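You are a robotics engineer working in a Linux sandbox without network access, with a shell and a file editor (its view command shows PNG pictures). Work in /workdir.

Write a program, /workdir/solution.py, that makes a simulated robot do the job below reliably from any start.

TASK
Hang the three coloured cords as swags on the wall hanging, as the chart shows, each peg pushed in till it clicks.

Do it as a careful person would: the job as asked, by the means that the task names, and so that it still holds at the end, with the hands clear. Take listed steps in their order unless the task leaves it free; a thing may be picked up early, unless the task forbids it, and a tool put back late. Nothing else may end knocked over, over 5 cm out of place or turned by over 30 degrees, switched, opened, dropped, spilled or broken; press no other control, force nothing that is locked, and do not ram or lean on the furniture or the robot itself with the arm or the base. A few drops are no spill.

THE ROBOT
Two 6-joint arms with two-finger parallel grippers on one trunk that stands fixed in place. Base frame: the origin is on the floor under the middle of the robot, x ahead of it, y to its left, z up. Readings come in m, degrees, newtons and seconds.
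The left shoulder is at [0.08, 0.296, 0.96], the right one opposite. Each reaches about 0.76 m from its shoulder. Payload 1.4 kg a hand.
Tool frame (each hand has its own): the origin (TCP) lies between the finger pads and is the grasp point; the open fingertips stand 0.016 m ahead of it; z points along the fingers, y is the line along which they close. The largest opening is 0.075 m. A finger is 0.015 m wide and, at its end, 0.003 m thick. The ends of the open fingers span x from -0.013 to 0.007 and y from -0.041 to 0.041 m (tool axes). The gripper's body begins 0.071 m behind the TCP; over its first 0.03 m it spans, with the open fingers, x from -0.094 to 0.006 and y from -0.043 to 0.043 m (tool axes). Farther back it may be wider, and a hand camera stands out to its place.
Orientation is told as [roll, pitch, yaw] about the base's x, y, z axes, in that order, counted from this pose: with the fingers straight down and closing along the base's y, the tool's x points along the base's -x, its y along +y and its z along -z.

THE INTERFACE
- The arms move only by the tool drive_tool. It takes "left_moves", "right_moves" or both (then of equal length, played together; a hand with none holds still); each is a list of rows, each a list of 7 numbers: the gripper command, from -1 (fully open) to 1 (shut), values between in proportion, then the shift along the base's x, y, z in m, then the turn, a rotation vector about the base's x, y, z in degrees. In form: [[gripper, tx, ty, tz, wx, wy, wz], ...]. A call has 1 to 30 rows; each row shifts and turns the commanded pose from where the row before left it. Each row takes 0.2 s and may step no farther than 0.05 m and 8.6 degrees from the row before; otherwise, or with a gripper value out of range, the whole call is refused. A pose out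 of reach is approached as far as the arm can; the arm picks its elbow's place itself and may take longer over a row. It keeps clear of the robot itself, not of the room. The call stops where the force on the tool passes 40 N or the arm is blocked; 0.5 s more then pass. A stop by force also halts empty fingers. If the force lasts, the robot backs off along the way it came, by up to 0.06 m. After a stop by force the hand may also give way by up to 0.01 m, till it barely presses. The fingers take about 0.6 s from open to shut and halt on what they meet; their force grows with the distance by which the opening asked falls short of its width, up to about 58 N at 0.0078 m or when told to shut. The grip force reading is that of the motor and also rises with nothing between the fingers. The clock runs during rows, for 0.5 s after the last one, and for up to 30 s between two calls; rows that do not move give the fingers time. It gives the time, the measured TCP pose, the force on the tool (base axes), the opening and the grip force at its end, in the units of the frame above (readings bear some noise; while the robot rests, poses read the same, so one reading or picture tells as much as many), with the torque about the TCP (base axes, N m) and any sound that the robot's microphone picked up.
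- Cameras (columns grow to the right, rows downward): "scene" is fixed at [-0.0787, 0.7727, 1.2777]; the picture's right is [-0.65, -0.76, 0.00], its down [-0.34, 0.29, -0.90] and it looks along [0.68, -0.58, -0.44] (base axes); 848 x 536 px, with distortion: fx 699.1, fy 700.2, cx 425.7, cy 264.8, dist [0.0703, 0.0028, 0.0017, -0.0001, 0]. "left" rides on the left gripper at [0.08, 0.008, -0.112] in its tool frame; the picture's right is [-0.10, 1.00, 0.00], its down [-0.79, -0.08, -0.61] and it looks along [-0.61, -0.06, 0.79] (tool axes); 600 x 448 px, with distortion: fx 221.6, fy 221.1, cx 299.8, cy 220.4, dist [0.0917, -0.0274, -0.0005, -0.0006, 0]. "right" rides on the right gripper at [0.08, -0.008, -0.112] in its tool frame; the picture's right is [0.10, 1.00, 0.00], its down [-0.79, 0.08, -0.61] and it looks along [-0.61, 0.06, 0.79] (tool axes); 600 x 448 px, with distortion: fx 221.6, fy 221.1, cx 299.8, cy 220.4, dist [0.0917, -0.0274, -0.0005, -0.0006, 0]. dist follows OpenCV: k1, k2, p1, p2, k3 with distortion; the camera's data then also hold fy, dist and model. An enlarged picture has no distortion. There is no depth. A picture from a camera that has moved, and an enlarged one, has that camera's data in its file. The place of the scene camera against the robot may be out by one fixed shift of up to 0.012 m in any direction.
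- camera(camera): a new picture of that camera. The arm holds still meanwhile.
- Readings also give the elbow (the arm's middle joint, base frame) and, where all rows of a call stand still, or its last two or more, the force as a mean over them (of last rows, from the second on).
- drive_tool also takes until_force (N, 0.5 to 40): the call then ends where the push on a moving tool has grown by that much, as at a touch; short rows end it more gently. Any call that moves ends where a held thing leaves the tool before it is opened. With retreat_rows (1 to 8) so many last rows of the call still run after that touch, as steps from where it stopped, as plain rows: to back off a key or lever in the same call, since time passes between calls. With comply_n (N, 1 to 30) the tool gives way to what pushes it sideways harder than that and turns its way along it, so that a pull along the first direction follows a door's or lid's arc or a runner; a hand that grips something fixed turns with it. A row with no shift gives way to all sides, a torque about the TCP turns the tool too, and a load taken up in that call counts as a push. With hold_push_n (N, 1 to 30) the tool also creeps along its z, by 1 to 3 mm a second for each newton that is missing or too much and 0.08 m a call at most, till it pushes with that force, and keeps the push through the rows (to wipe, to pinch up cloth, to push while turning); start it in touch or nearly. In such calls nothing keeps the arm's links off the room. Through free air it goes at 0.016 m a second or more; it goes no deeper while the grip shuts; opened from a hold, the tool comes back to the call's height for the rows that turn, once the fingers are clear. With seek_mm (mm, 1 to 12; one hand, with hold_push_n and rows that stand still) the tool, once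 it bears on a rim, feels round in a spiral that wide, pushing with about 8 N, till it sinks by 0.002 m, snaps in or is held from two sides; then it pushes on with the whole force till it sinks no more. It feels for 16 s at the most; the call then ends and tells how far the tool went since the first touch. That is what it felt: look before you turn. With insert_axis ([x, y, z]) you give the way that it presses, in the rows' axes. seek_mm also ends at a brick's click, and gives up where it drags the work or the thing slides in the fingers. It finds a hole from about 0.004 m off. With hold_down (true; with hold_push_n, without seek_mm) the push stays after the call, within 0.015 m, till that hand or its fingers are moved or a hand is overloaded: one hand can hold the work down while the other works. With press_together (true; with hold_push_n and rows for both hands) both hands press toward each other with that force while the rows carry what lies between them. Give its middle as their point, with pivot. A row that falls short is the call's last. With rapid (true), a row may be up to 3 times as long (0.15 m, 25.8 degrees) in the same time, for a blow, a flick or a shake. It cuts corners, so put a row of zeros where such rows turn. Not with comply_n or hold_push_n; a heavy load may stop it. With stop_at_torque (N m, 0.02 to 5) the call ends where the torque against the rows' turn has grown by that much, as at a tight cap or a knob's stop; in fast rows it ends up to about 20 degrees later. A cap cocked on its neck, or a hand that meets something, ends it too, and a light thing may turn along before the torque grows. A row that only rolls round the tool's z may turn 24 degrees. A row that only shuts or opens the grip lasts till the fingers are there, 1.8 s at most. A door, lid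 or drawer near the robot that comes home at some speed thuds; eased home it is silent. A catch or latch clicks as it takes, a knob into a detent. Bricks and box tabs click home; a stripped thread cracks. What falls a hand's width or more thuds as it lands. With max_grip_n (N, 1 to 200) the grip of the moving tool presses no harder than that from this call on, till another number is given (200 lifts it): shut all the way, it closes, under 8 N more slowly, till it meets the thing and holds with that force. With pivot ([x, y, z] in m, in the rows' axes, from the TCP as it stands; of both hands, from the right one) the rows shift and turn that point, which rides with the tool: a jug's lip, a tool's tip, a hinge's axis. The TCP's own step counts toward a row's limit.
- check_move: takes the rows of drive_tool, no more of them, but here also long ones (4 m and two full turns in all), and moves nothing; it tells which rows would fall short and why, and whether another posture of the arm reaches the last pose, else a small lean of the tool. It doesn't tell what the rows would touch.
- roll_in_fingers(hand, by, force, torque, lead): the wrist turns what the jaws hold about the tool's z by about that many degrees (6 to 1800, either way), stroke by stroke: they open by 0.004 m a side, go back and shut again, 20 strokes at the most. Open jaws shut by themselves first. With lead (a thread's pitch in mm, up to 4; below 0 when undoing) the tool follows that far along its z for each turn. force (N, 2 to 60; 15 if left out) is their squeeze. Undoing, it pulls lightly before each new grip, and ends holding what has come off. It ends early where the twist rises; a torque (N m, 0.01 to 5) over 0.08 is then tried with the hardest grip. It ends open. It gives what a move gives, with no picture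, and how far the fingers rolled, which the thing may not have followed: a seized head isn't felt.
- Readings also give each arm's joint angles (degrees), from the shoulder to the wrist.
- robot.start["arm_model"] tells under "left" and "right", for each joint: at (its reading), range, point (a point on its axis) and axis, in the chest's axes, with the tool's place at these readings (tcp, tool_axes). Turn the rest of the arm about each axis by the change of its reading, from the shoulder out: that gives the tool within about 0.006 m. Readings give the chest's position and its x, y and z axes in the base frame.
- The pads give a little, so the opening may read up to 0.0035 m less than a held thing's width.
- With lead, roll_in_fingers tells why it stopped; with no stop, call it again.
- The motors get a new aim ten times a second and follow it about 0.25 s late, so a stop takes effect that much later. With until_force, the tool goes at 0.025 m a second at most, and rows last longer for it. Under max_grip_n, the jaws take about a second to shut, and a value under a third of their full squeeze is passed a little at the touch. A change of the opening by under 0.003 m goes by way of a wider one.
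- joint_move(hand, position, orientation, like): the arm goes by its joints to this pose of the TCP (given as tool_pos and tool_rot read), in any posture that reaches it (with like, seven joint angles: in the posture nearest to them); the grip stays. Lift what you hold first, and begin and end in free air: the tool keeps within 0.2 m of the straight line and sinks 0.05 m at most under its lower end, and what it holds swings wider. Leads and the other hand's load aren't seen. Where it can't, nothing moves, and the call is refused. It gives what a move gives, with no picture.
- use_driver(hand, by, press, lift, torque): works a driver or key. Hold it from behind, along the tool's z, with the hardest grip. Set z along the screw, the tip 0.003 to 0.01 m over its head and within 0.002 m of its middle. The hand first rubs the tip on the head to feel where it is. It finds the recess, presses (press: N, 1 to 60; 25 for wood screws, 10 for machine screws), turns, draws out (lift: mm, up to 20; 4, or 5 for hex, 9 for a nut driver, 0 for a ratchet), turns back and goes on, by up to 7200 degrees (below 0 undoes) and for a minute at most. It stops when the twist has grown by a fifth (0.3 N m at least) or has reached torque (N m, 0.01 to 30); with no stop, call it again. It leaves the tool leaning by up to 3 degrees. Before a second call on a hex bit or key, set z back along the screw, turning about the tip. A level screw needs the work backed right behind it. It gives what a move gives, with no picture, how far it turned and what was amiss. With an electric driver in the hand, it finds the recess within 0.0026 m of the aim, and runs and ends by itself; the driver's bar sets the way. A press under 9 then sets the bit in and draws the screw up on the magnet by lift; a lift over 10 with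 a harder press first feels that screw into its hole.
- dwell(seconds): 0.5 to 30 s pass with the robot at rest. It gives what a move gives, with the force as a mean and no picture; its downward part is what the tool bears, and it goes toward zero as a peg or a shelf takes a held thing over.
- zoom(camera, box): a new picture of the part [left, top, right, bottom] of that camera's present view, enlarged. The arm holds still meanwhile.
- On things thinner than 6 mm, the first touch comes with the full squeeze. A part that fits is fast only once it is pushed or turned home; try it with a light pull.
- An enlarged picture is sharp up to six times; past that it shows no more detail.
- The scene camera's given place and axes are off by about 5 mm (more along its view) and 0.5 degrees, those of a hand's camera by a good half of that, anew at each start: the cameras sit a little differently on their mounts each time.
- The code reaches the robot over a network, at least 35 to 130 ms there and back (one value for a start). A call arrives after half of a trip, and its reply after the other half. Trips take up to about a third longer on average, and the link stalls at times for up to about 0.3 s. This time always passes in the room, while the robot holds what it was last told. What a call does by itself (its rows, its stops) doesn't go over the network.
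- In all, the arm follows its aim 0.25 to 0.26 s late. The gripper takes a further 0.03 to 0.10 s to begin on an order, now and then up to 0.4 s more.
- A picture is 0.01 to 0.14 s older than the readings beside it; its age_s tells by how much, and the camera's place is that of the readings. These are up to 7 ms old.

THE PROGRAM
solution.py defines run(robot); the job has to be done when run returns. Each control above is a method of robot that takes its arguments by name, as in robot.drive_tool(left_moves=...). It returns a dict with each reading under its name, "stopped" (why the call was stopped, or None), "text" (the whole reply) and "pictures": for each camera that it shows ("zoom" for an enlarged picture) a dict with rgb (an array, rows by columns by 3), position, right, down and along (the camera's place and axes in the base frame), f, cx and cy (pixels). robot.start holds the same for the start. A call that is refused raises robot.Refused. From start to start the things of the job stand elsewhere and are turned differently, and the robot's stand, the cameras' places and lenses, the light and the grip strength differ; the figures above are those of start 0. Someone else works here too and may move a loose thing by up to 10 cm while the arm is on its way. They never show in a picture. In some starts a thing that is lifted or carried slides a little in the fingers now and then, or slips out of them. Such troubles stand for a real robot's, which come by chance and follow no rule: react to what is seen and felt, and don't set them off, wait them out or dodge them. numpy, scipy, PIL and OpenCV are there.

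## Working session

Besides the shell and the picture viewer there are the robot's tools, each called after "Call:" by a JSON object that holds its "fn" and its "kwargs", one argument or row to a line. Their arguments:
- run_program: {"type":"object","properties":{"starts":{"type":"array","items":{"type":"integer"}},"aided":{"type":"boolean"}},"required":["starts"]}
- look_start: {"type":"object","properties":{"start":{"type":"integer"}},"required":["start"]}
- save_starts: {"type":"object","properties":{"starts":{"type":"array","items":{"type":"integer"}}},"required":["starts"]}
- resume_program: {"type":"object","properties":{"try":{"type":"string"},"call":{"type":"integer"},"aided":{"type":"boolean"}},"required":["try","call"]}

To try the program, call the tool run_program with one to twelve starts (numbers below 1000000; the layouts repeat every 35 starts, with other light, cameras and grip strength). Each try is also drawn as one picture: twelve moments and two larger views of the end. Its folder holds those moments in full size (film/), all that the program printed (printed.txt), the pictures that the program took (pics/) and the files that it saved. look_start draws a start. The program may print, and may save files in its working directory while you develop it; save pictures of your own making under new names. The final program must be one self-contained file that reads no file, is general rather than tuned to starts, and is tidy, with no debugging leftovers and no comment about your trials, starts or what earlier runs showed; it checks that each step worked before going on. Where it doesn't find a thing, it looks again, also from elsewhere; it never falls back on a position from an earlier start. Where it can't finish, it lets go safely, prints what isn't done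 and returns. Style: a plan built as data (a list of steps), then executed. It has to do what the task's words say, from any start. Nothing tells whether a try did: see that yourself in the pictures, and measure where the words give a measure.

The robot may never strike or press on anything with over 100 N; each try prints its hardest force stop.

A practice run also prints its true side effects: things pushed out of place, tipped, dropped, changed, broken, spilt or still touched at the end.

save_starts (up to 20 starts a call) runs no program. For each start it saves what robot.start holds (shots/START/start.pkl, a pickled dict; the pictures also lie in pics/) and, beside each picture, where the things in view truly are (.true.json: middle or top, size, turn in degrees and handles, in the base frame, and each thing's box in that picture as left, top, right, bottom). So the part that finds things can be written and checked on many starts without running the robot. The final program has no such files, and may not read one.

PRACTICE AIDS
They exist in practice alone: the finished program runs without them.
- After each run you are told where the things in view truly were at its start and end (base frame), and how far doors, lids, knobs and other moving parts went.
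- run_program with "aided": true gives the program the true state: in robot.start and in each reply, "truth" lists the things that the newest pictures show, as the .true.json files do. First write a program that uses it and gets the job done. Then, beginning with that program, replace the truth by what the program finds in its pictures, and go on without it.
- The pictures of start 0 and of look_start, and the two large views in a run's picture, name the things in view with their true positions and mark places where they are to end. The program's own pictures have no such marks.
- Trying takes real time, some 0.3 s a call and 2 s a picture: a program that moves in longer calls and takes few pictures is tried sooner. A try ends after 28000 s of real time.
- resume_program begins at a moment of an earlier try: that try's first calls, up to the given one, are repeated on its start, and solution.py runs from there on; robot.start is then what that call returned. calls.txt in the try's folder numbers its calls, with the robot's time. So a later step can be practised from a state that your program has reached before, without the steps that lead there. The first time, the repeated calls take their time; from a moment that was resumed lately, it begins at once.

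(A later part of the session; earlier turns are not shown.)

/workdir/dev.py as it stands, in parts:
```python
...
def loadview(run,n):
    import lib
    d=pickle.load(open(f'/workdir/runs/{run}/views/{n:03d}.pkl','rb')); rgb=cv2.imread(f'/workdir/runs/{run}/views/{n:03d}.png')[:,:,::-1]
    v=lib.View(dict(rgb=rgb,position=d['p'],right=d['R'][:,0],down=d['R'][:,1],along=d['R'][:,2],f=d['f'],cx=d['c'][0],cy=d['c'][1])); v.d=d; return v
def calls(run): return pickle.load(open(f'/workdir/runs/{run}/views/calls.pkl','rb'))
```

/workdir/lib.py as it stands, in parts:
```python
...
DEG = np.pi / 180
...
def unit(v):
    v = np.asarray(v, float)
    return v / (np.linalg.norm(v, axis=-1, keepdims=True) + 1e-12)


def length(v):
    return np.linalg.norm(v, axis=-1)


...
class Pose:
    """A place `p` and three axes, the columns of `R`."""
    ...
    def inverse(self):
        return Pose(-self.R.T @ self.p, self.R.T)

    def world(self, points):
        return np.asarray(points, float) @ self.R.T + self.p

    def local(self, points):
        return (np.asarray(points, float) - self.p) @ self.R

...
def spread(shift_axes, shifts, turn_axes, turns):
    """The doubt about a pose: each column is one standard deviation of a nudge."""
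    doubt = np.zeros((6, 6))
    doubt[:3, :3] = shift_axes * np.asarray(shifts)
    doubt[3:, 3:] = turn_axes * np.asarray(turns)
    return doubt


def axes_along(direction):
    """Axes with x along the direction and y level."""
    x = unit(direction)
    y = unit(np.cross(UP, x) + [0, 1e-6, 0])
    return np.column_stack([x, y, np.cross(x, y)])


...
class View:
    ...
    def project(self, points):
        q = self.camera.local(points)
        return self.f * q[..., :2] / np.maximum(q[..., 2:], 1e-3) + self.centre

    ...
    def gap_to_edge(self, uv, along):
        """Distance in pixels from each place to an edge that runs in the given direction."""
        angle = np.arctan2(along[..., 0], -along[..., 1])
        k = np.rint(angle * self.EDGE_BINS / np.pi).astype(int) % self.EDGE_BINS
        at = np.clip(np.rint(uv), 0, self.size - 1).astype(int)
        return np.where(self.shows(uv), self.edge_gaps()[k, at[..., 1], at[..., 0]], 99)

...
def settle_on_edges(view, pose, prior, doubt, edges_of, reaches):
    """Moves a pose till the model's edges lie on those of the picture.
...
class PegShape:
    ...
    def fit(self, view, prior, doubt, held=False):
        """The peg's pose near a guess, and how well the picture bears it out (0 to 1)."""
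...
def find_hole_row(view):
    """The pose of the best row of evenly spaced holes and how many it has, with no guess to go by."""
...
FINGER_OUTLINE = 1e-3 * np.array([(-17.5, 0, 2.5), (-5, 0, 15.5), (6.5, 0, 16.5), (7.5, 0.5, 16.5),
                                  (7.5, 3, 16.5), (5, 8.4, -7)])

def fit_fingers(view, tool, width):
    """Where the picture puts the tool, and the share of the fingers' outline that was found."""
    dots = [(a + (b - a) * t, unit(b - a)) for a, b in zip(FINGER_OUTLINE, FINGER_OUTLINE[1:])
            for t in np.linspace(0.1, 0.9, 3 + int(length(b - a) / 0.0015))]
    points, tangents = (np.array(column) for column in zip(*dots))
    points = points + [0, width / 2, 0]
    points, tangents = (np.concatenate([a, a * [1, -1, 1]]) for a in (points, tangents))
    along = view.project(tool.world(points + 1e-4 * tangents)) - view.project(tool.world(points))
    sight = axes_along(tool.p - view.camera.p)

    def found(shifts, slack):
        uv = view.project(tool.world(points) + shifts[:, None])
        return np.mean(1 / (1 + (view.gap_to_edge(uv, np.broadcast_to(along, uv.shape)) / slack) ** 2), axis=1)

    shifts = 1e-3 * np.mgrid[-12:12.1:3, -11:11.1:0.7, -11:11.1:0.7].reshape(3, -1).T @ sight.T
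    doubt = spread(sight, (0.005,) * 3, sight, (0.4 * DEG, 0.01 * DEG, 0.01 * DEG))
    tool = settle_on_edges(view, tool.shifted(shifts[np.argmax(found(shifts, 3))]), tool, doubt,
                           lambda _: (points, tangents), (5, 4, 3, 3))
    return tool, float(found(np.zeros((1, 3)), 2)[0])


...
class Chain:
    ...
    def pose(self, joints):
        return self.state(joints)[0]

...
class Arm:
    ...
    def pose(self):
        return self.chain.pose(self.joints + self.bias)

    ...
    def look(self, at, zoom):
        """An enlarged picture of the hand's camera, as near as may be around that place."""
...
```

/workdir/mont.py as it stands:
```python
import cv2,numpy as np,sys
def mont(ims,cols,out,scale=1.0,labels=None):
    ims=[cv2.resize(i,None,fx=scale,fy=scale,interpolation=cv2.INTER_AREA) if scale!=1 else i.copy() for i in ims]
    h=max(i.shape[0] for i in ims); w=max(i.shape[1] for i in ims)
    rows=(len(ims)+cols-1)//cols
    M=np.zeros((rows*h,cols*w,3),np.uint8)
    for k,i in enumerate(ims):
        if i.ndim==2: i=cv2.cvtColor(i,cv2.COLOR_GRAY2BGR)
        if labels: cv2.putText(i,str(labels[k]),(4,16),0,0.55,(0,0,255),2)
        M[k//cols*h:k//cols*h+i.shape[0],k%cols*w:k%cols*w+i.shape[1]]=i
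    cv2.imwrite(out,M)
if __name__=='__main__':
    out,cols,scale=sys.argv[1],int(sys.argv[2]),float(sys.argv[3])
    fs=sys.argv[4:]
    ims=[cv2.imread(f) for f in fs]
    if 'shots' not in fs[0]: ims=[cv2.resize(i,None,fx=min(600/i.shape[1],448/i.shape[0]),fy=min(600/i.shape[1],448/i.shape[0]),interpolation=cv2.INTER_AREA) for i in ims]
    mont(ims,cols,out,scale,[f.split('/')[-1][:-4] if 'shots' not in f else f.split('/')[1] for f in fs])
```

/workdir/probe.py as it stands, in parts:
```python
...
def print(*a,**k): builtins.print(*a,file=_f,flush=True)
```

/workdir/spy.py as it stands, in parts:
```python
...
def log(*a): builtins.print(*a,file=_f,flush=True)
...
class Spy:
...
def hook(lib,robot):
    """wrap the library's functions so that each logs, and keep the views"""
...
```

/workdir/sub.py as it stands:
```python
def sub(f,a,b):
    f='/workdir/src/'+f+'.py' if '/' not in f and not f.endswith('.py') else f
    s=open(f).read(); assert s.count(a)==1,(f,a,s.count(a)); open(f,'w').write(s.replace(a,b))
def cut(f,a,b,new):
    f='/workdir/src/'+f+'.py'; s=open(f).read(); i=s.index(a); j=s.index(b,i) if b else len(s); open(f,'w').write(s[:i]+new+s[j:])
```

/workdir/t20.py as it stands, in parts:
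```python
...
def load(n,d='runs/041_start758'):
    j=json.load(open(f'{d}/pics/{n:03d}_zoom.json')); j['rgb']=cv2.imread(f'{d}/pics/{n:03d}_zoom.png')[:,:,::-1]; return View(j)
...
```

```bash
cd /workdir && P=runs/054_start810/views; python3 mont.py /tmp/m4.png 4 0.5 $(for n in 156 180 194 248 290 302 320 324 468 503 527 541 598 616 617 644; do echo $P/${n}.png; done)
```

```text
(no output)
```

View /tmp/m4.png

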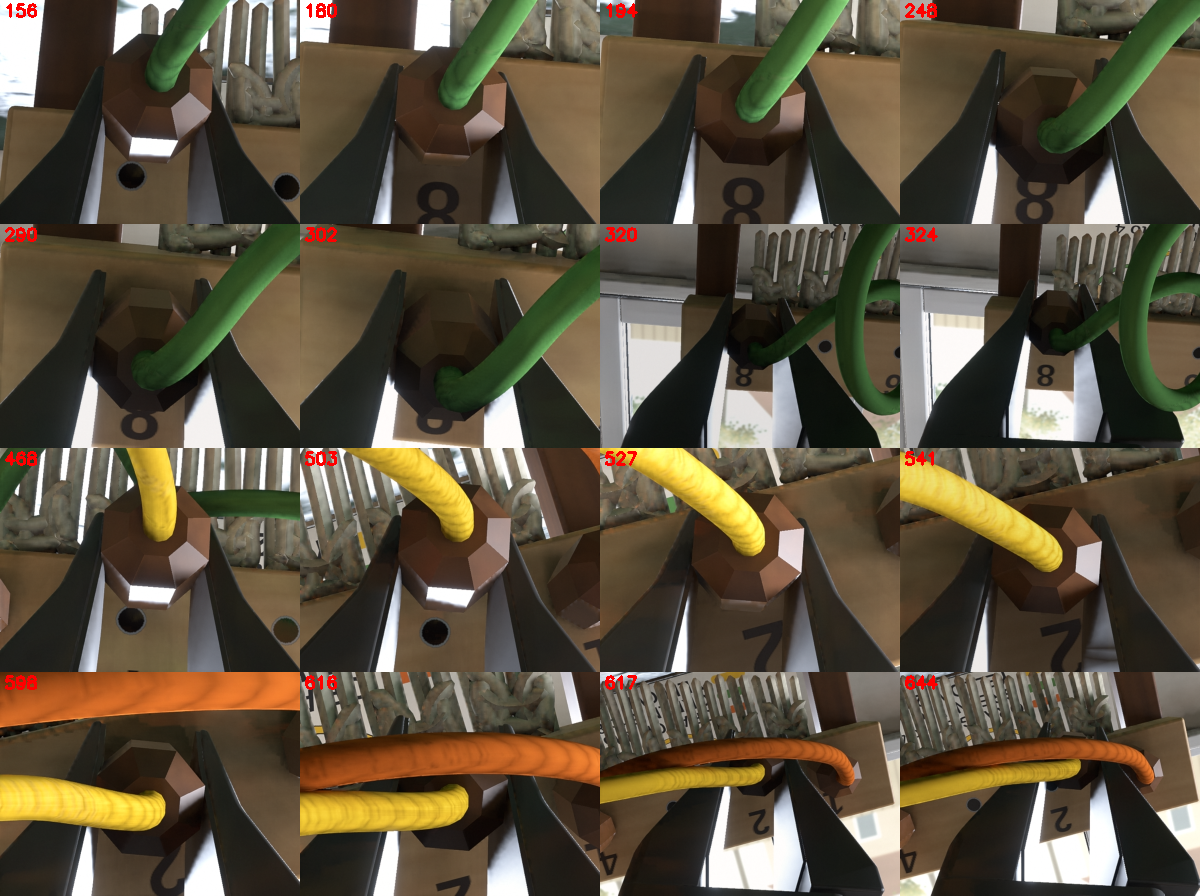

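```bash
cd /workdir && grep -n "fingers \[" runs/054_start810/log.txt; cat runs/04[4-9]*/log.txt runs/05*/log.txt runs/03*/log.txt 2>/dev/null | grep "fingers \[" | tr -d '[],' | awk '{print $3,$4,$5,$6}' | sort -u > /tmp/f.txt; python3 -c "
import numpy as np
a=np.loadtxt('/tmp/f.txt');print(len(a),a.mean(0).round(2),a.std(0).round(2));print(a[np.argsort(a[:,2])][:8]);print(a[np.argsort(a[:,2])][-5:]);print(np.percentile(a[:,3],[0,5,25,50,75,95]))"; sed -n '/def calibrate/,/def hole/p' src/h_bench.py | head -90; sed -n '/def settle_on_edges/,$p' src/c_view.py src/d_peg.py | head -50
```

```text
11:11 fingers [-4.6, -0.6, 2.3] 0.78
20:20 fingers [-2.7, -1.0, -7.0] 0.72
88 [-1.4   0.26 -1.65  0.8 ] [2.4  1.99 3.42 0.04]
[[  1.2   -2.5  -11.3    0.85]
 [  2.8    2.4   -9.3    0.82]
 [  2.8    2.3   -9.2    0.81]
 [  2.5    1.    -8.4    0.76]
 [ -0.8   -0.9   -7.8    0.81]
 [ -0.7   -0.9   -7.8    0.77]
 [ -0.8   -0.9   -7.6    0.83]
 [ -2.7   -1.    -7.     0.72]]
[[-4.2   2.4   3.4   0.78]
 [-4.9  -0.4   4.    0.77]
 [-5.8  -1.    4.2   0.78]
 [-4.6   3.3   4.3   0.77]
 [-7.   -4.2   6.3   0.85]]
[0.69  0.737 0.78  0.82  0.83  0.85 ]
    def calibrate(self, side):
        """Learns where the camera sits on that hand, and how far the arm's readings are off."""
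        arm, good, fingers_found = self.arms[side], 0, 0.0
        for aside, slope in ((0, 36), (22, 48), (-22, 28), (-10, 52), (12, 30), (0, 44)):
            view = self.face_stand(arm, self.stand, aside * DEG, slope * DEG)
            if view is not None:
                row, count = find_hole_row(view)
                if count == len(HOLES) or good:
                    good += self.note_stand(arm, view, row if count == len(HOLES) else self.stand)
            if good == 3:
                break
        if not good:
            return
        for y in sorted((0.1, -0.1, 0.28, -0.28), key=lambda y: length(self.on_table(0, y) - arm.pose.p)):
            place = self.stand.world([-0.13, y, 0.0])
            pose = Pose(place, hand_axes(arm.bearing(place), 5 * DEG))
            pose = pose if arm.reaches(pose, spare=0.015) else arm.drawn_in(pose.shifted(0.1 * UP))
            self.travel(arm, pose)
            view = arm.look(arm.pose.p, 4)
            tool, found = fit_fingers(view, arm.pose, arm.width)
            if found > max(fingers_found, 0.5):
                arm.mount, fingers_found = tool.inverse() @ view.camera, found
            if found > 0.65:
                break
        arm.calibrated = True

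    # ---- the pegs

    def examine(self, view, guess, colour, slack=0.006, yaws=(0,)):
        """The pose of a peg near the guess, or None. Its cord has to be of the colour, if one is given.

        A stiff cord may hold the peg's rear up. `yaws` are turns of the guess to try as well, in degrees.
        """
        away, best = guess.p - view.camera.p, (None, PEG_QUALITY)
        for yaw, dip in product(yaws, (0, 18)):
            head = Pose.level(guess.world(PEG.HEAD), guess.yaw + yaw * DEG).turned(dip=dip * DEG)
            doubt = spread(axes_along(away), (0.03 * length(away), slack, slack), head.R, np.array([14, 5, 10]) * DEG)
            best = max(best, PEG.fit(view, head @ Pose(-PEG.HEAD), doubt), key=lambda fit: fit[1])
            if best[1] > CLEAR_QUALITY:
                break
        return best[0] if best[0] and colour in (None, self.colour_behind(view, best[0])) else None

    @staticmethod
    def colour_behind(view, peg):
        return cord_colour(view, peg.world([(PEG.REAR - x, y, 0) for x in np.arange(0.003, 0.012, 0.001)
                                            for y in (-0.0015, 0, 0.0015)]))

    def is_loose(self, view, pose):
        """Whether what shows at that place is something else than a peg in its hole."""
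        sight = unit(pose.p - view.camera.p)
        heads = [self.hole(number).world([-0.015, 0, 0]) for number in self.seated]
        return all(length(np.cross(head - view.camera.p, sight)) > 0.016 for head in heads)

    def stand_hides(self, view, place):
        sight = self.stand.local(np.linspace(view.camera.p, place, 60))
        return any(gap_to_box(sight, box).min() < 0.001 for box in STAND_BOXES)

    def arms_near(self, at):
        return sorted(self.arms.values(), key=lambda arm: (not arm.calibrated, length(arm.pose.p - at) / 3
                                                           + length(arm.chain.points[0] - at)))

    def survey(self, colour, at, slope):
        """The loose pegs of a colour that a hand's camera finds around that place."""
        for arm, steeper in product(self.arms_near(at), (0, 12, 24, -12)):
            pose = self.vantage(arm, at, 0.37, min(slope + steeper * DEG, 82 * DEG), (arm.bearing(at),))
            if pose is not None:
                break
        else:
            return []
        arm.opening = OPEN
        self.travel(arm, pose)
        table = TableMap(arm.look(at, 1.7), at, 0.3)
        likely = [(hue, guess) for hue, guess in table.likely_pegs() if self.is_loose(table.view, guess)]
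        likely.sort(key=lambda one: self.stand_hides(table.view, one[1].p))
        for hue, guess in likely[:4]:
            self.hints.setdefault(hue, guess.p)
        pegs = []
        for guess in [guess for hue, guess in likely if hue == colour][:4]:
            if len(pegs) < self.loose_count(colour):
                peg = self.examine(arm.look(guess.p, 6), guess, colour, 0.007, sorted(range(-160, 161, 40), key=abs))
                if peg and self.is_loose(table.view, peg) and all(length(peg.p - other.p) > 0.015 for other in pegs):
                    pegs.append(peg)
        return [self.sighting(table, peg, pegs) for peg in pegs]

    @staticmethod
    def sighting(table, peg, both):
        level = Pose.level(peg.p, peg.yaw)
        mapped = Pose(table.view.at_height(table.view.project(peg.p), table.corner[2]), level.R)
        trail = [mapped.inverse() @ spot for spot in table.follow_cord(mapped)]
        aside = sum(spot.p[1] for spot in trail) + 10 * sum(level.local(one.p)[1] for one in both)
def settle_on_edges(view, pose, prior, doubt, edges_of, reaches):
    """Moves a pose till the model's edges lie on those of the picture.

    `edges_of(pose)` gives points on the visible edges and their directions, in the model's axes.
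    """
    whiten = np.linalg.inv(doubt)
    for reach in reaches:
        points, tangents = edges_of(pose)
        uv = view.project(pose.world(points))
        along = unit(view.project(pose.world(points + 1e-4 * tangents)) - uv)
        normals = along[:, ::-1] * [-1, 1]
        offset, weight = view.snap(uv, normals, reach)
        weight = weight * view.shows(uv, reach + 2)
        slopes = np.column_stack([
            ((view.project(pose.nudged(0.01 * d).world(points)) - uv) * normals).sum(1) / 0.01 for d in doubt.T])
        away = whiten @ prior.step_to(pose)
        step = np.zeros(6)
        for _ in range(4):
            w = 0.3 * weight / (1 + ((offset - slopes @ step) / (0.35 * reach)) ** 2) ** 2
            step = np.linalg.solve(slopes.T @ (w[:, None] * slopes) + np.eye(6), slopes.T @ (w * offset) - away)
        pose = pose.nudged(doubt @ step)
    return pose
# ---------------------------------------------------------------- pegs

class PegShape:
    """A peg's eight-sided head and its pin. x runs along the pin, from the peg's middle."""
    RINGS = ((-0.024, 0.0055), (-0.019, 0.0105), (0.005, 0.0105), (0.008, 0.0077))
    REAR, SHOULDER, TIP = -0.024, 0.008, 0.024
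    HEAD = np.array([-0.007, 0.0, 0.0])
    RADIUS, PIN_RADIUS = 0.0105, 0.003

    def __init__(self):
        angles = (np.arange(8) + 0.5) * np.pi / 4
        around = np.column_stack([0 * angles, np.cos(angles), np.sin(angles)]) / np.cos(np.pi / 8)
        corner = np.array([around * r + [x, 0, 0] for x, r in self.RINGS])
        beside = np.roll(corner, -1, axis=1)
        facet = unit(np.cross(beside[:-1] - corner[:-1], corner[1:] - corner[:-1]))
        end = np.tile([1.0, 0, 0], (1, 8, 1))
        facet = np.concatenate([-end, facet, end])
        edges = [(corner[i, k], beside[i, k], facet[i, k], facet[i + 1, k]) for i in range(4) for k in range(8)]
        edges += [(corner[i, k], corner[i + 1, k], facet[i + 1, k], facet[i + 1, k - 1])
                  for i in range(3) for k in range(8)]
        self.sparse, self.dense = (self._dotted(edges, gap) for gap in (0.0035, 0.001))

    @staticmethod
    def _dotted(edges, gap):
        dots = []
        for a, b, one, other in edges:
            count = max(1, round(length(b - a) / gap))
            dots += [(a + (b - a) * (i + 0.7) / (count + 0.4), unit(b - a), one, other) for i in range(count)]
```

```bash
cd /workdir && ls *.py | tr '\n' ' '; sed -n 1,90p src/c_view.py; grep -n "def load" *.py | head
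```

```text
an.py an2.py attempts.py backup_014.py backup_026.py backup_029.py build.py cand_048.py cand_051.py cand_053.py cords.py dev.py e1.py e2.py e3.py e4.py e5.py ends.py final.py kin.py lib.py lint.py mont.py probe.py qstat.py safe_021.py safe_028.py safe_041.py safe_048.py safe_053.py slides.py solution.py spy.py stub_fault.py stub_fault2.py stub_full.py stub_resume.py stub_resume2.py sub.py t1.py t10.py t11.py t12.py t13.py t14.py t15.py t16.py t17.py t18.py t19.py t2.py t20.py t21.py t22.py t23.py t24.py t3.py t4.py t5.py t6.py t7.py t8.py t9.py tails.py # ---------------------------------------------------------------- pictures

def sample(image, uv):
    """Bilinear values of the image at pixel places of any shape."""
    flat = np.asarray(uv, np.float32).reshape(-1, 2)
    rows = np.resize(flat, (len(flat) // 512 + 1, 512, 2))
    got = cv2.remap(image, rows, None, cv2.INTER_LINEAR, borderMode=cv2.BORDER_REPLICATE)
    return got.reshape((-1,) + image.shape[2:])[:len(flat)].reshape(uv.shape[:-1] + image.shape[2:])


def ramp(value, low, high):
    return np.clip((value - low) / (high - low), 0, 1)


def brownness(rgb):
    """How much each pixel looks like the wood of a peg, from 0 to 1."""
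    r, g, b = np.moveaxis(np.log(rgb + 8), -1, 0)
    return (ramp(r - g, 0.03, 0.16) * ramp((r - g) - 0.45 * (g - b), -0.03, 0.05)).astype(np.float32)


class View:
    """An undistorted picture and the camera that took it."""
    EDGE_BINS = 12

    def __init__(self, picture):
        self.rgb = np.asarray(picture["rgb"], np.float32)
        axes = squared_up(np.column_stack([picture[k] for k in ("right", "down", "along")]))
        self.camera = Pose(picture["position"], axes)
        self.f = picture["f"]
        self.centre = np.array([picture["cx"], picture["cy"]])
        self.size = np.array(self.rgb.shape[1::-1])
        self.soft = cv2.GaussianBlur(self.rgb, (0, 0), 1.1)
        self.tone = np.log(self.soft + 25)
        self.brown = brownness(self.soft)
        self._edge_gaps = None

    def project(self, points):
        q = self.camera.local(points)
        return self.f * q[..., :2] / np.maximum(q[..., 2:], 1e-3) + self.centre

    def rays(self, uv):
        flat = (np.asarray(uv, float) - self.centre) / self.f
        return unit(np.concatenate([flat, np.ones_like(flat[..., :1])], -1) @ self.camera.R.T)

    def at_height(self, uv, z):
        rays = self.rays(uv)
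        return self.camera.p + rays * (z - self.camera.p[2]) / np.minimum(rays[..., 2:], -1e-3)

    def shows(self, uv, margin=2):
        return np.all((uv >= margin) & (uv <= self.size - 1 - margin), axis=-1)

    def scale_at(self, point):
        """Pixels per metre at that place."""
        return self.f / max(self.camera.local(point)[2], 0.02)

    def edge_gaps(self):
        """For each direction, every pixel's distance from the nearest edge that runs that way."""
        if self._edge_gaps is None:
            gx, gy = (cv2.Sobel(self.tone, cv2.CV_32F, *d) / 8 for d in ((1, 0), (0, 1)))
            xx, xy, yy = (cv2.GaussianBlur((a * b).mean(2), (0, 0), 1.0)
                          for a, b in ((gx, gx), (gx, gy), (gy, gy)))
            angle = 0.5 * np.arctan2(2 * xy, xx - yy)
            power = np.sqrt(np.hypot(2 * xy, xx - yy))
            grid = np.dstack(np.meshgrid(*map(np.arange, self.size)))
            across = np.dstack([np.cos(angle), np.sin(angle)])
            crest = (power >= sample(power, grid + across)) & (power >= sample(power, grid - across))
            crest &= power > max(0.009, 3.5 * np.percentile(power[power > 1e-4], 25))
            gaps = []
            for k in range(self.EDGE_BINS):
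                mine = crest & (np.cos(2 * angle - 2 * np.pi * k / self.EDGE_BINS) > np.cos(36 * DEG))
                gaps.append(cv2.distanceTransform((~mine).astype(np.uint8), cv2.DIST_L2, 3))
            self._edge_gaps = np.minimum(gaps, 99)
        return self._edge_gaps

    def gap_to_edge(self, uv, along):
        """Distance in pixels from each place to an edge that runs in the given direction."""
        angle = np.arctan2(along[..., 0], -along[..., 1])
        k = np.rint(angle * self.EDGE_BINS / np.pi).astype(int) % self.EDGE_BINS
        at = np.clip(np.rint(uv), 0, self.size - 1).astype(int)
        return np.where(self.shows(uv), self.edge_gaps()[k, at[..., 1], at[..., 0]], 99)

    def snap(self, uv, normals, reach):
        """The nearest clear edge along each normal: its offset in pixels, and a weight."""
        steps = np.arange(-reach - 1, reach + 1.01, 0.5)
        tones = sample(self.tone, uv[:, None] + steps[:, None] * normals[:, None])
        slope = length(tones[:, 2:] - tones[:, :-2]) / np.sqrt(3)
        before, here, after = slope[:, :-2], slope[:, 1:-1], slope[:, 2:]
        steps = steps[2:-2]
        clear = ramp(here, 0.008, 0.03) * (here >= before) * (here >= after)
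        best = np.argmax(clear * here ** 0.3 * np.exp(-(steps / reach) ** 2), axis=1)
dev.py:6:def loadpic(path):
dev.py:30:def loadview(run,n):
t16.py:6:def load(f):
t20.py:4:def load(n,d='runs/041_start758'):
```

```bash
cd /workdir && sed -n 1,60p dev.py; cat > t25.py <<'E'
import sys,pickle,cv2,numpy as np,lib
from dev import *
def overlay(v,tool,w,col,im):
    for s in (1,-1):
        pts=(lib.FINGER_OUTLINE+[0,w/2,0])*[1,s,1]
        for a,b in zip(pts,pts[1:]):
            for p in v.project(tool.world(np.linspace(a,b,8))): cv2.circle(im,tuple(np.rint(p).astype(int)),1,col,-1)
ims=[]
for run in sys.argv[1:]:
    for kind,n,a in pickle.load(open(f'runs/{run}/views/calls.pkl','rb')):
        if kind=='fingers':
            v=loadview(run,n); v=v[0] if isinstance(v,tuple) else v
            (tool,q),prior,w=a
            im=np.ascontiguousarray((255*(v.rgb/255)**0.6)[:,:,::-1].astype(np.uint8)); overlay(v,tool,w,(0,0,255),im); ims.append(im); print(run,n,w,prior.local(tool.p),q)
cv2.imwrite('/tmp/m5.png',np.hstack(ims))
E
python3 t25.py 054_start810
```

```text
import numpy as np, cv2, json, pickle, glob
from scipy.spatial.transform import Rotation as Rot
from scipy.optimize import least_squares
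from mont import mont
np.set_printoptions(precision=4,suppress=True,linewidth=160)
def loadpic(path):
    p=json.load(open(path[:-4]+'.json'))
    for k in ('position','right','down','along','dist'):
        if k in p: p[k]=np.array(p[k],float)
    p['rgb']=cv2.imread(path)[:,:,::-1].copy()
    return p
def start(s): return pickle.load(open(f'/workdir/shots/{s}/start.pkl','rb'))
def KD(p): return np.array([[p['f'],0,p['cx']],[0,p.get('fy',p['f']),p['cy']],[0,0,1]]),np.array(p.get('dist',np.zeros(5)),float)
def ray(p,uv):
    K,D=KD(p); n=cv2.undistortPoints(np.array(uv,float).reshape(-1,1,2),K,D).reshape(-1,2)
    d=n[:,:1]*p['right']+n[:,1:]*p['down']+p['along']; return d/np.linalg.norm(d,axis=1,keepdims=True)
def atz(p,uv,z):
    d=ray(p,uv); return p['position']+d*((z-p['position'][2])/d[:,2:])
def proj(p,X):
    K,D=KD(p); Q=(np.array(X,float).reshape(-1,3)-p['position'])@np.array([p['right'],p['down'],p['along']]).T
    return cv2.projectPoints(Q,np.zeros(3),np.zeros(3),K,D)[0].reshape(-1,2)
def drawpeg(im,v,pose,col=(0,255,255),held=False):
    from lib import PEG
    pts,_,sh,_=PEG.seen_from(pose.local(v.camera.p)[None],PEG.dense,held)
    for u in v.project(pose.world(pts[0,sh[0]])):
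        if v.shows(u): im[int(round(u[1])),int(round(u[0]))]=col; im[int(round(u[1]))+1,int(round(u[0]))]=col
def bgr(v): return v.rgb[:,:,::-1].astype(np.uint8).copy()
def crop(im,c,r,out=300):
    M=np.array([[out/2/r,0,out/2-c[0]*out/2/r],[0,out/2/r,out/2-c[1]*out/2/r]]); return cv2.warpAffine(im,M,(out,out))
def loadview(run,n):
    import lib
    d=pickle.load(open(f'/workdir/runs/{run}/views/{n:03d}.pkl','rb')); rgb=cv2.imread(f'/workdir/runs/{run}/views/{n:03d}.png')[:,:,::-1]
    v=lib.View(dict(rgb=rgb,position=d['p'],right=d['R'][:,0],down=d['R'][:,1],along=d['R'][:,2],f=d['f'],cx=d['c'][0],cy=d['c'][1])); v.d=d; return v
def calls(run): return pickle.load(open(f'/workdir/runs/{run}/views/calls.pkl','rb'))
054_start810 11 0.0421 [-0.0046 -0.0006  0.0023] 0.7841337323188782
054_start810 20 0.0421 [-0.0027 -0.001  -0.007 ] 0.7230837941169739
```

View /tmp/m5.png

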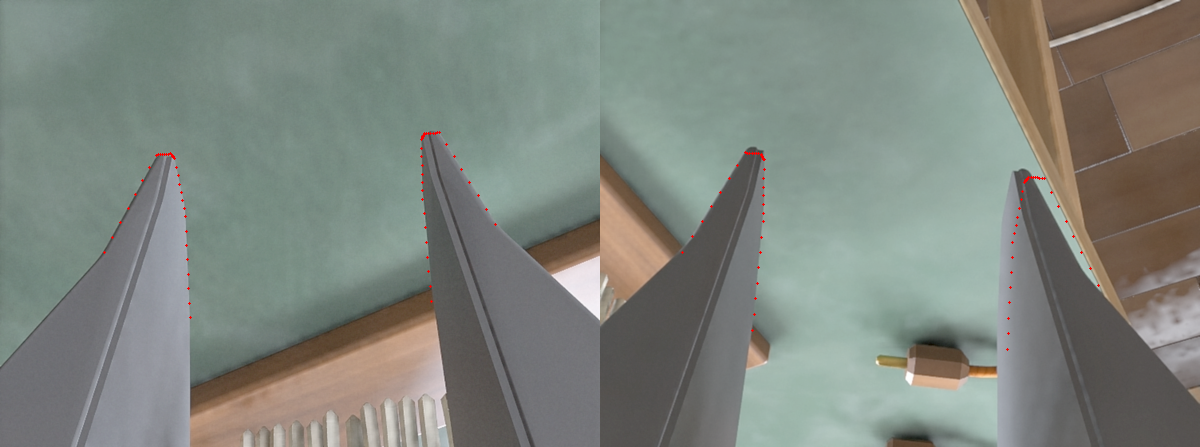

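```bash
cd /workdir && sed -n '/def face_stand/,/def calibrate/p' src/h_bench.py; grep -n "mount" src/*.py | cut -c1-170; sed -n '/^class Pose/,/def local/p' src/b_geom.py
```

```text
    def face_stand(self, arm, stand, aside=0.0, slope=36 * DEG):
        """Looks at the row of holes from the front, or as near to it as the arm gets."""
        yaw = stand.yaw + aside
        toward = np.clip(wrapped(arm.bearing(stand.p) - yaw), -40 * DEG, 40 * DEG)
        pose = (self.vantage(arm, stand.p, 0.29, slope, (yaw, yaw + toward / 2, yaw + toward))
                or self.vantage(arm, stand.p, 0.29, 55 * DEG, (yaw, yaw + toward / 2, yaw + toward)))
        if pose is None:
            return None
        arm.opening = OPEN
        self.travel(arm, pose)
        return arm.look(stand.p - 0.02 * UP, 1.35)

    def find_stand(self):
        for outward, arm, pitch in product((-15, 30, -50, 5, 65, -30), self.arms.values(), (38, 12)):
            self.travel(arm, arm.stance(arm.outward * outward * DEG, 0.09, pitch * DEG))
            view = arm.look(arm.pose.world([0.03, 0, 0.02]), 1.4)
            for _ in range(4):
                stand, count = find_hole_row(view) if view else (None, 0)
                if count == len(HOLES):
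                    self.stand = Pose.level(stand.p, stand.yaw)
                    self.note_stand(arm, view, stand)
                    return
                view = self.face_stand(arm, stand) if count else None
        raise Setback("the wall hanging is not to be seen")

    def note_stand(self, arm, view, guess):
        """Fits the hanging in a view, then all joint biases and its place to all views so far."""
        stand, holes = fit_stand(view, guess)
        if len(holes) < 6:
            return False
        self.stand_views.append((arm, arm.joints.copy(), view.camera.inverse() @ stand))
        arms, before = list(self.arms.values()), self.stand
        usual = np.array([1, 1, 1, 2, 2, 2]) * DEG

        def unpack(z):
            level = Pose.level(before.p + 0.01 * z[12:15], before.yaw + DEG * z[15])
            return dict(zip(arms, z[:12].reshape(2, 6) * usual)), level

        def misses(z):
            biases, level = unpack(z)
            gaps = [level.step_to(one.chain.pose(joints + biases[one]) @ one.mount @ seen)
                    for one, joints, seen in self.stand_views]
            return np.r_[(np.array(gaps) / np.repeat([0.0025, 0.5 * DEG], 3)).ravel(), z[:12]]

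        biases, self.stand = unpack(least_squares(misses, np.zeros(16), loss="soft_l1", f_scale=2, max_nfev=15).x)
        for one in arms:
            one.bias = biases[one]
        return True

    def calibrate(self, side):
src/g_arm.py:86:        self.given_mount = self.chain.pose(self.joints).inverse() @ self.lens.camera
src/g_arm.py:87:        self.mount = self.given_mount
src/g_arm.py:241:        self.lens.camera = self.pose @ self.mount
src/g_arm.py:246:        self._read_pose(Pose(view.camera.p, view.camera.R) @ self.given_mount.inverse())
src/g_arm.py:247:        view.camera = self.pose @ self.mount
src/h_bench.py:86:            pose = Pose(eye - axes @ arm.mount.p, axes)
src/h_bench.py:133:            gaps = [level.step_to(one.chain.pose(joints + biases[one]) @ one.mount @ seen)
src/h_bench.py:163:                arm.mount, fingers_found = tool.inverse() @ view.camera, found
class Pose:
    """A place `p` and three axes, the columns of `R`."""

    def __init__(self, p, R=None):
        self.p = np.array(p, float)
        self.R = np.eye(3) if R is None else np.array(R, float)

    @staticmethod
    def level(p, yaw):
        return Pose(p, turn(yaw * UP))

    @property
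    def yaw(self):
        return heading(self.R[:, 0])

    @property
    def dip(self):
        return -np.arcsin(np.clip(self.R[2, 0], -1, 1))

    def turned(self, roll=0.0, dip=0.0):
        """The pose with its x tipped down by `dip`, and then rolled about its x."""
        return Pose(self.p, self.R @ turn([0, dip, 0]) @ turn([roll, 0, 0]))

    def __matmul__(self, other):
        return Pose(self.world(other.p), self.R @ other.R)

    def inverse(self):
        return Pose(-self.R.T @ self.p, self.R.T)

    def world(self, points):
        return np.asarray(points, float) @ self.R.T + self.p

    def local(self, points):
```

```bash
cd /workdir && cat > e6.py <<'E'
from sub import *
cut('f_fingers','def fit_fingers',None,'''def fit_fingers(views, width):
    """Where the pictures put the tool in its own axes, and the share of the fingers' outline that was found.

    The fingers keep their place in all of the views, while the edges of what lies behind them do not.
    """
    dots = [(a + (b - a) * t, unit(b - a)) for a, b in zip(FINGER_OUTLINE, FINGER_OUTLINE[1:])
            for t in np.linspace(0.1, 0.9, 3 + int(length(b - a) / 0.0015))]
    points, tangents = (np.array(column) for column in zip(*dots))
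    points = points + [0, width / 2, 0]
    points, tangents = (np.concatenate([a, a * [1, -1, 1]]) for a in (points, tangents))
    along = views[0].project(points + 1e-4 * tangents) - views[0].project(points)
    sight = axes_along(-views[0].camera.p)

    def found(outline, slack):
        uv = views[0].project(outline)
        gaps = (view.gap_to_edge(uv, np.broadcast_to(along, uv.shape)) for view in views)
        return sum(np.mean(1 / (1 + (gap / slack) ** 2), axis=-1) for gap in gaps) / len(views)

    shifts = 1e-3 * np.mgrid[-14:14.1:2, -11:11.1:0.7, -11:11.1:0.7].reshape(3, -1).T @ sight.T
    rough = Pose(shifts[np.argmax(found(points + shifts[:, None], 3))])
    doubt = spread(sight, (0.005,) * 3, sight, (0.4 * DEG, 0.01 * DEG, 0.01 * DEG))
    fits = [settle_on_edges(view, rough, Pose((0, 0, 0)), doubt, lambda _: (points, tangents), (4, 3, 3))
            for view in views]
    return max(((tool, float(found(tool.world(points), 2))) for tool in fits), key=lambda fit: fit[1])
''')
sub('h_bench','''        arm, good, fingers_found = self.arms[side], 0, 0.0
''','''        arm, good, finger_views = self.arms[side], 0, []
''')
sub('h_bench','''            if view is not None:
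                row, count = find_hole_row(view)
''','''            if view is not None:
                finger_views.append(arm.look_at_fingers())
                row, count = find_hole_row(view)
''')
sub('h_bench','''            view = arm.look(arm.pose.p, 4)
            tool, found = fit_fingers(view, arm.pose, arm.width)
            if found > max(fingers_found, 0.5):
                arm.mount, fingers_found = tool.inverse() @ view.camera, found
            if found > 0.65:
                break
        arm.calibrated = True
''','''            finger_views.append(arm.look_at_fingers())
            tool, found = fit_fingers(finger_views, arm.width)
            if found > 0.65:
                break
        if found > 0.45:
            arm.mount = tool.inverse() @ arm.mount
        arm.calibrated = True
''')
open('/workdir/src/g_arm.py','a').write('''
    def look_at_fingers(self):
        """An enlarged picture of the fingers, with its camera told in the tool's axes."""
        view = self.look(self.pose.p, 4)
        view.camera = self.mount
        return view
''')
E
python3 e6.py && sed -i "s/^    wrap(lib,'fit_fingers'.*/    wrap(lib,'fit_fingers',lambda r,V,w:(log(V[-1].n,'fingers',mm(r[0].p),round(r[1],2)),keep('fingers',V[-1],r,[(v.n,v.camera) for v in V],w)))/" spy.py && python3 build.py && cat > stub_cal.py <<'E'
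import sys; sys.path.insert(0,'/workdir')
import lib, traceback
from spy import *
def run(robot):
    robot=Spy(robot); hook(lib,robot)
    bp=lib.build_plan; lib.build_plan=lambda j: bp(j)[:3]; lib.report=lambda *a:0
    try: lib.run(robot)
    except Exception: log('!! CRASH',traceback.format_exc()); print('CRASH')
E
cp stub_cal.py solution.py
```

```text
(no output)
```

Call:
{"fn": "run_program", "kwargs": {
  "starts": [810,762,754,758,1165],
  "aided": true
}}

```text
start 810: the program ran to its end; ended at 30 s after 26 calls; force stops 0; side effects: none; picture: runs/055_start810/film.png
truly, at the start (base frame, m): orange swag cord middle [0.362, 0.387, 0.725]; orange cord peg middle [0.444, 0.381, 0.73], turned -125.0 degrees; orange cord peg middle [0.395, 0.312, 0.73], turned -125.0 degrees; green swag cord middle [0.57, -0.127, 0.735]; green cord peg middle [0.629, -0.118, 0.73], turned -128.0 degrees; green cord peg middle [0.577, -0.184, 0.73], turned -128.0 degrees; yellow swag cord middle [0.418, -0.323, 0.724]; yellow cord peg middle [0.471, -0.225, 0.73], turned -66.0 degrees; yellow cord peg middle [0.526, -0.349, 0.73], turned -66.0 degrees; brown kit mailer left front ear middle [0.373, -0.616, 0.721], turned to -0.0 degrees (shut 90.0, open 0.0); brown kit mailer left inner wall middle [0.455, -0.543, 0.721], turned to 0.0 degrees (shut 90.0, open 0.0); brown kit mailer left wall top middle [0.455, -0.575, 0.721], turned to 0.0 degrees (shut 90.0, open 0.0); brown kit mailer left outer wall middle [0.455, -0.607, 0.721], turned to -0.0 degrees (shut 90.0, open 0.0); bead tin middle [0.535, -0.46, 0.73], turned -90.0 degrees; brown kit mailer front wall middle [0.372, -0.73, 0.721], turned to 0.0 degrees (shut 90.0, open 0.0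); brown kit mailer left back ear middle [0.537, -0.616, 0.721], turned to 0.0 degrees (shut 90.0, open 0.0)
truly, at the end (base frame, m): orange swag cord middle [0.362, 0.387, 0.725]; orange cord peg middle [0.444, 0.381, 0.73], turned -125.0 degrees; orange cord peg middle [0.395, 0.312, 0.73], turned -125.0 degrees; yellow swag cord middle [0.418, -0.323, 0.724]; yellow cord peg middle [0.471, -0.225, 0.73], turned -66.0 degrees; yellow cord peg middle [0.526, -0.349, 0.73], turned -66.0 degrees
truly, parts that move: brown kit mailer left front ear turns from 90 (shut) to 0 (open) degrees: -0 at the start, -0 to -0 on the way, -0 at the end; brown kit mailer left inner wall turns from 90 (shut) to 0 (open) degrees: 0 at the start, 0 to 0 on the way, 0 at the end; brown kit mailer left wall top turns from 90 (shut) to 0 (open) degrees: 0 at the start, 0 to 0 on the way, 0 at the end; brown kit mailer left outer wall turns from 90 (shut) to 0 (open) degrees: -0 at the start, -0 to -0 on the way, -0 at the end; brown kit mailer front wall turns from 90 (shut) to 0 (open) degrees: 0 at the start, 0 to 0 on the way, 0 at the end; brown kit mailer left back ear turns from 90 (shut) to 0 (open) degrees: 0 at the start, 0 to 0 on the way, 0 at the end

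start 762: the program ran to its end; ended at 29 s after 26 calls; force stops 0; side effects: none; picture: runs/055_start762/film.png
truly, at the start (base frame, m): orange swag cord middle [0.435, 0.485, 0.725]; orange cord peg middle [0.493, 0.543, 0.73], turned -76.0 degrees; orange cord peg middle [0.514, 0.462, 0.73], turned -76.0 degrees; green swag cord middle [0.655, -0.023, 0.725]; green cord peg middle [0.718, 0.029, 0.73], turned -82.0 degrees; green cord peg middle [0.73, -0.054, 0.73], turned -82.0 degrees; yellow swag cord middle [0.428, -0.182, 0.724]; yellow cord peg middle [0.528, -0.134, 0.73], turned -102.0 degrees; yellow cord peg middle [0.5, -0.267, 0.73], turned -102.0 degrees; brown kit mailer left front ear middle [0.423, -0.516, 0.721], turned to -0.0 degrees (shut 90.0, open 0.0); brown kit mailer left inner wall middle [0.505, -0.443, 0.721], turned to 0.0 degrees (shut 90.0, open 0.0); brown kit mailer left wall top middle [0.505, -0.475, 0.721], turned to 0.0 degrees (shut 90.0, open 0.0); brown kit mailer left outer wall middle [0.505, -0.507, 0.721], turned to -0.0 degrees (shut 90.0, open 0.0); brown kit mailer front wall middle [0.422, -0.63, 0.721], turned to 0.0 degrees (shut 90.0, open 0.0); bead tin middle [0.585, -0.36, 0.73], turned -90.0 degrees; brown kit mailer middle [0.505, -0.63, 0.721], turned -90.0 degrees
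truly, at the end (base frame, m): orange swag cord middle [0.435, 0.485, 0.725]; orange cord peg middle [0.493, 0.543, 0.73], turned -76.0 degrees; orange cord peg middle [0.514, 0.462, 0.73], turned -76.0 degrees; green swag cord middle [0.655, -0.023, 0.725]; green cord peg middle [0.718, 0.029, 0.73], turned -82.0 degrees; green cord peg middle [0.73, -0.054, 0.73], turned -82.0 degrees; yellow swag cord middle [0.428, -0.182, 0.724]; yellow cord peg middle [0.528, -0.134, 0.73], turned -102.0 degrees; yellow cord peg middle [0.5, -0.267, 0.73], turned -102.0 degrees
truly, parts that move: brown kit mailer left front ear turns from 90 (shut) to 0 (open) degrees: -0 at the start, -0 to -0 on the way, -0 at the end; brown kit mailer left inner wall turns from 90 (shut) to 0 (open) degrees: 0 at the start, 0 to 0 on the way, 0 at the end; brown kit mailer left wall top turns from 90 (shut) to 0 (open) degrees: 0 at the start, 0 to 0 on the way, 0 at the end; brown kit mailer left outer wall turns from 90 (shut) to 0 (open) degrees: -0 at the start, -0 to -0 on the way, -0 at the end; brown kit mailer front wall turns from 90 (shut) to 0 (open) degrees: 0 at the start, 0 to 0 on the way, 0 at the end; brown kit mailer right front ear turns from 90 (shut) to 0 (open) degrees: -0 at the start, -0 to -0 on the way, -0 at the end

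start 754: the program ran to its end; ended at 29 s after 26 calls; force stops 0; side effects: none; picture: runs/055_start754/film.png
truly, at the start (base frame, m): orange swag cord middle [0.343, 0.448, 0.725]; orange cord peg middle [0.405, 0.501, 0.73], turned -81.0 degrees; orange cord peg middle [0.419, 0.418, 0.73], turned -81.0 degrees; green swag cord middle [0.539, -0.102, 0.725]; green cord peg middle [0.619, -0.105, 0.73], turned -122.0 degrees; green cord peg middle [0.575, -0.176, 0.73], turned -122.0 degrees; yellow swag cord middle [0.416, -0.172, 0.724]; yellow cord peg middle [0.496, -0.095, 0.73], turned -84.0 degrees; yellow cord peg middle [0.511, -0.231, 0.73], turned -84.0 degrees; brown kit mailer left front ear middle [0.373, -0.466, 0.721], turned to -0.0 degrees (shut 90.0, open 0.0); brown kit mailer left wall top middle [0.455, -0.425, 0.721], turned to 0.0 degrees (shut 90.0, open 0.0); brown kit mailer left inner wall middle [0.455, -0.393, 0.721], turned to 0.0 degrees (shut 90.0, open 0.0); brown kit mailer left outer wall middle [0.455, -0.457, 0.721], turned to -0.0 degrees (shut 90.0, open 0.0); brown kit mailer front wall middle [0.372, -0.58, 0.721], turned to 0.0 degrees (shut 90.0, open 0.0); brown kit mailer middle [0.455, -0.58, 0.721], turned -90.0 degrees; brown kit mailer left back ear middle [0.537, -0.466, 0.721], turned to 0.0 degrees (shut 90.0, open 0.0)
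truly, at the end (base frame, m): orange swag cord middle [0.343, 0.448, 0.725]; orange cord peg middle [0.405, 0.501, 0.73], turned -81.0 degrees; orange cord peg middle [0.419, 0.418, 0.73], turned -81.0 degrees; green swag cord middle [0.539, -0.102, 0.725]; green cord peg middle [0.619, -0.105, 0.73], turned -122.0 degrees; green cord peg middle [0.575, -0.176, 0.73], turned -122.0 degrees; yellow swag cord middle [0.416, -0.172, 0.724]; yellow cord peg middle [0.496, -0.095, 0.73], turned -84.0 degrees; yellow cord peg middle [0.511, -0.231, 0.73], turned -84.0 degrees
truly, parts that move: brown kit mailer left front ear turns from 90 (shut) to 0 (open) degrees: -0 at the start, -0 to -0 on the way, -0 at the end; brown kit mailer left wall top turns from 90 (shut) to 0 (open) degrees: 0 at the start, 0 to 0 on the way, 0 at the end; brown kit mailer left inner wall turns from 90 (shut) to 0 (open) degrees: 0 at the start, 0 to 0 on the way, 0 at the end; brown kit mailer left outer wall turns from 90 (shut) to 0 (open) degrees: -0 at the start, -0 to -0 on the way, -0 at the end; brown kit mailer front wall turns from 90 (shut) to 0 (open) degrees: 0 at the start, 0 to 0 on the way, 0 at the end; brown kit mailer left back ear turns from 90 (shut) to 0 (open) degrees: 0 at the start, 0 to 0 on the way, 0 at the end; brown kit mailer right front ear turns from 90 (shut) to 0 (open) degrees: -0 at the start, -0 to -0 on the way, -0 at the end

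start 758: the program ran to its end; ended at 33 s after 26 calls; force stops 0; side effects: none; picture: runs/055_start758/film.png
truly, at the start (base frame, m): orange swag cord middle [0.523, 0.273, 0.725]; orange cord peg middle [0.585, 0.326, 0.73], turned -80.0 degrees; orange cord peg middle [0.6, 0.244, 0.73], turned -80.0 degrees; green swag cord middle [0.607, -0.338, 0.725]; green cord peg middle [0.687, -0.323, 0.73], turned -110.0 degrees; green cord peg middle [0.658, -0.402, 0.73], turned -110.0 degrees; yellow swag cord middle [0.469, -0.236, 0.731]; yellow cord peg middle [0.576, -0.196, 0.73], turned -126.0 degrees; yellow cord peg middle [0.495, -0.305, 0.73], turned -126.0 degrees; brown kit mailer left inner wall middle [0.455, -0.643, 0.721], turned to 0.0 degrees (shut 90.0, open 0.0); brown kit mailer left front ear middle [0.373, -0.716, 0.721], turned to -0.0 degrees (shut 90.0, open 0.0); brown kit mailer left wall top middle [0.455, -0.675, 0.721], turned to 0.0 degrees (shut 90.0, open 0.0); bead tin middle [0.535, -0.56, 0.73], turned -90.0 degrees; brown kit mailer left outer wall middle [0.455, -0.707, 0.721], turned to -0.0 degrees (shut 90.0, open 0.0)
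truly, at the end (base frame, m): orange swag cord middle [0.523, 0.273, 0.725]; orange cord peg middle [0.585, 0.326, 0.73], turned -80.0 degrees; orange cord peg middle [0.6, 0.244, 0.73], turned -80.0 degrees; green swag cord middle [0.607, -0.338, 0.725]; green cord peg middle [0.687, -0.323, 0.73], turned -110.0 degrees; green cord peg middle [0.658, -0.402, 0.73], turned -110.0 degrees; yellow swag cord middle [0.469, -0.236, 0.731]; yellow cord peg middle [0.576, -0.196, 0.73], turned -126.0 degrees; yellow cord peg middle [0.495, -0.305, 0.73], turned -126.0 degrees; swag chart middle [0.721, 0.034, 0.822], turned -75.0 degrees
truly, parts that move: brown kit mailer left inner wall turns from 90 (shut) to 0 (open) degrees: 0 at the start, 0 to 0 on the way, 0 at the end; brown kit mailer left front ear turns from 90 (shut) to 0 (open) degrees: -0 at the start, -0 to -0 on the way, -0 at the end; brown kit mailer left wall top turns from 90 (shut) to 0 (open) degrees: 0 at the start, 0 to 0 on the way, 0 at the end; brown kit mailer left outer wall turns from 90 (shut) to 0 (open) degrees: -0 at the start, -0 to -0 on the way, -0 at the end

start 1165: the program ran to its end; ended at 34 s after 29 calls; force stops 0; side effects: none; picture: runs/055_start1165/film.png
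truly, at the start (base frame, m): orange swag cord middle [0.124, 0.624, 0.725]; orange cord peg middle [0.094, 0.7, 0.73], turned -9.0 degrees; orange cord peg middle [0.177, 0.687, 0.73], turned -9.0 degrees; green swag cord middle [0.595, 0.215, 0.725]; green cord peg middle [0.651, 0.273, 0.73], turned -12.0 degrees; yellow swag cord middle [0.512, 0.109, 0.724]; yellow cord peg middle [0.472, 0.213, 0.73], turned -17.0 degrees; yellow cord peg middle [0.602, 0.173, 0.73], turned -17.0 degrees; brown kit mailer left front ear middle [0.735, -0.136, 0.721], turned to -0.0 degrees (shut 90.0, open 0.0)
truly, at the end (base frame, m): orange swag cord middle [0.124, 0.624, 0.725]; orange cord peg middle [0.094, 0.7, 0.73], turned -9.0 degrees; orange cord peg middle [0.177, 0.687, 0.73], turned -9.0 degrees; green swag cord middle [0.595, 0.215, 0.725]; green cord peg middle [0.569, 0.291, 0.73], turned -12.0 degrees; green cord peg middle [0.651, 0.273, 0.73], turned -12.0 degrees; yellow swag cord middle [0.512, 0.109, 0.724]; yellow cord peg middle [0.472, 0.213, 0.73], turned -17.0 degrees; yellow cord peg middle [0.602, 0.173, 0.73], turned -17.0 degrees; swag chart middle [0.508, 0.611, 0.822], turned -57.0 degrees
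truly, parts that move: brown kit mailer left front ear turns from 90 (shut) to 0 (open) degrees: -0 at the start, -0 to -0 on the way, -0 at the end
```

```bash
cd /workdir && cp safe_053.py solution.py; cat > t25.py <<'E'
import sys,pickle,cv2,numpy as np,lib,time
from dev import *
def overlay(v,tool,w,col,im):
    for s in (1,-1):
        pts=(lib.FINGER_OUTLINE+[0,w/2,0])*[1,s,1]
        for a,b in zip(pts,pts[1:]):
            for p in v.project(tool.world(np.linspace(a,b,8))): cv2.circle(im,tuple(np.rint(p).astype(int)),1,col,-1)
ims=[]
for d in sorted(sum((glob.glob(f'runs/{p}*') for p in sys.argv[1:]),[])):
    run=d[5:]
    for kind,n,a in calls(run):
        if kind=='fingers':
            (tool,q),ns,w=a; V=[]
            for k,cam in ns: v=loadview(run,k); v.camera=cam; V.append(v)
            singles=[lib.fit_fingers([v],w) for v in V]
            print(run,np.round(tool.p*1e3,1),round(q,2),'| single dev',[(round(1e3*float(np.linalg.norm(s[0].p-tool.p)),1),round(s[1],2)) for s in singles],'centres',np.ptp([v.centre for v in V],axis=0))
            v=V[-1]; im=np.ascontiguousarray((255*(v.rgb/255)**0.6)[:,:,::-1].astype(np.uint8)); overlay(v,tool,w,(0,0,255),im); ims.append(im[90:330,100:500])
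while len(ims)%3: ims.append(ims[0]*0)
cv2.imwrite('/tmp/m5.png',np.vstack([np.hstack(ims[i:i+3]) for i in range(0,len(ims),3)]))
E
python3 t25.py 055
```

```text
055_start1165 [-5.2  0.6  4.1] 0.73 | single dev [(0.0, 0.75), (0.1, 0.73), (0.7, 0.75), (0.4, 0.71)] centres [0. 0.]
055_start1165 [ 0.8 -1.3 -3.5] 0.83 | single dev [(0.2, 0.82), (0.0, 0.8), (0.1, 0.85)] centres [0. 0.]
055_start754 [-1.9 -0.8 -1.7] 0.81 | single dev [(0.3, 0.8), (0.3, 0.82), (2.6, 0.68), (0.2, 0.82)] centres [0. 0.]
055_start754 [-5.  -4.2  0.9] 0.8 | single dev [(0.4, 0.81), (0.4, 0.78), (0.1, 0.77), (0.0, 0.84)] centres [0. 0.]
055_start758 [-1.7 -1.8  3.7] 0.81 | single dev [(0.0, 0.83), (0.4, 0.84), (0.5, 0.78), (0.3, 0.82)] centres [0. 0.]
055_start758 [ 5.7 -1.5 -7.2] 0.81 | single dev [(0.9, 0.77), (0.0, 0.81), (0.7, 0.8), (0.6, 0.83)] centres [0. 0.]
055_start762 [ 1.1 -1.3 -2. ] 0.8 | single dev [(0.0, 0.82), (0.2, 0.82), (0.4, 0.76), (0.3, 0.81)] centres [0. 0.]
055_start762 [ 0.4 -4.1 -1. ] 0.8 | single dev [(0.1, 0.81), (0.2, 0.78), (0.0, 0.78), (0.0, 0.84)] centres [0. 0.]
055_start810 [-4.8 -0.6  2.4] 0.8 | single dev [(0.2, 0.8), (0.4, 0.78), (0.0, 0.81), (0.1, 0.77)] centres [0. 0.]
055_start810 [-6.6 -1.6  0.8] 0.8 | single dev [(0.0, 0.8), (0.6, 0.82), (0.2, 0.81), (0.8, 0.82)] centres [0. 0.]
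```

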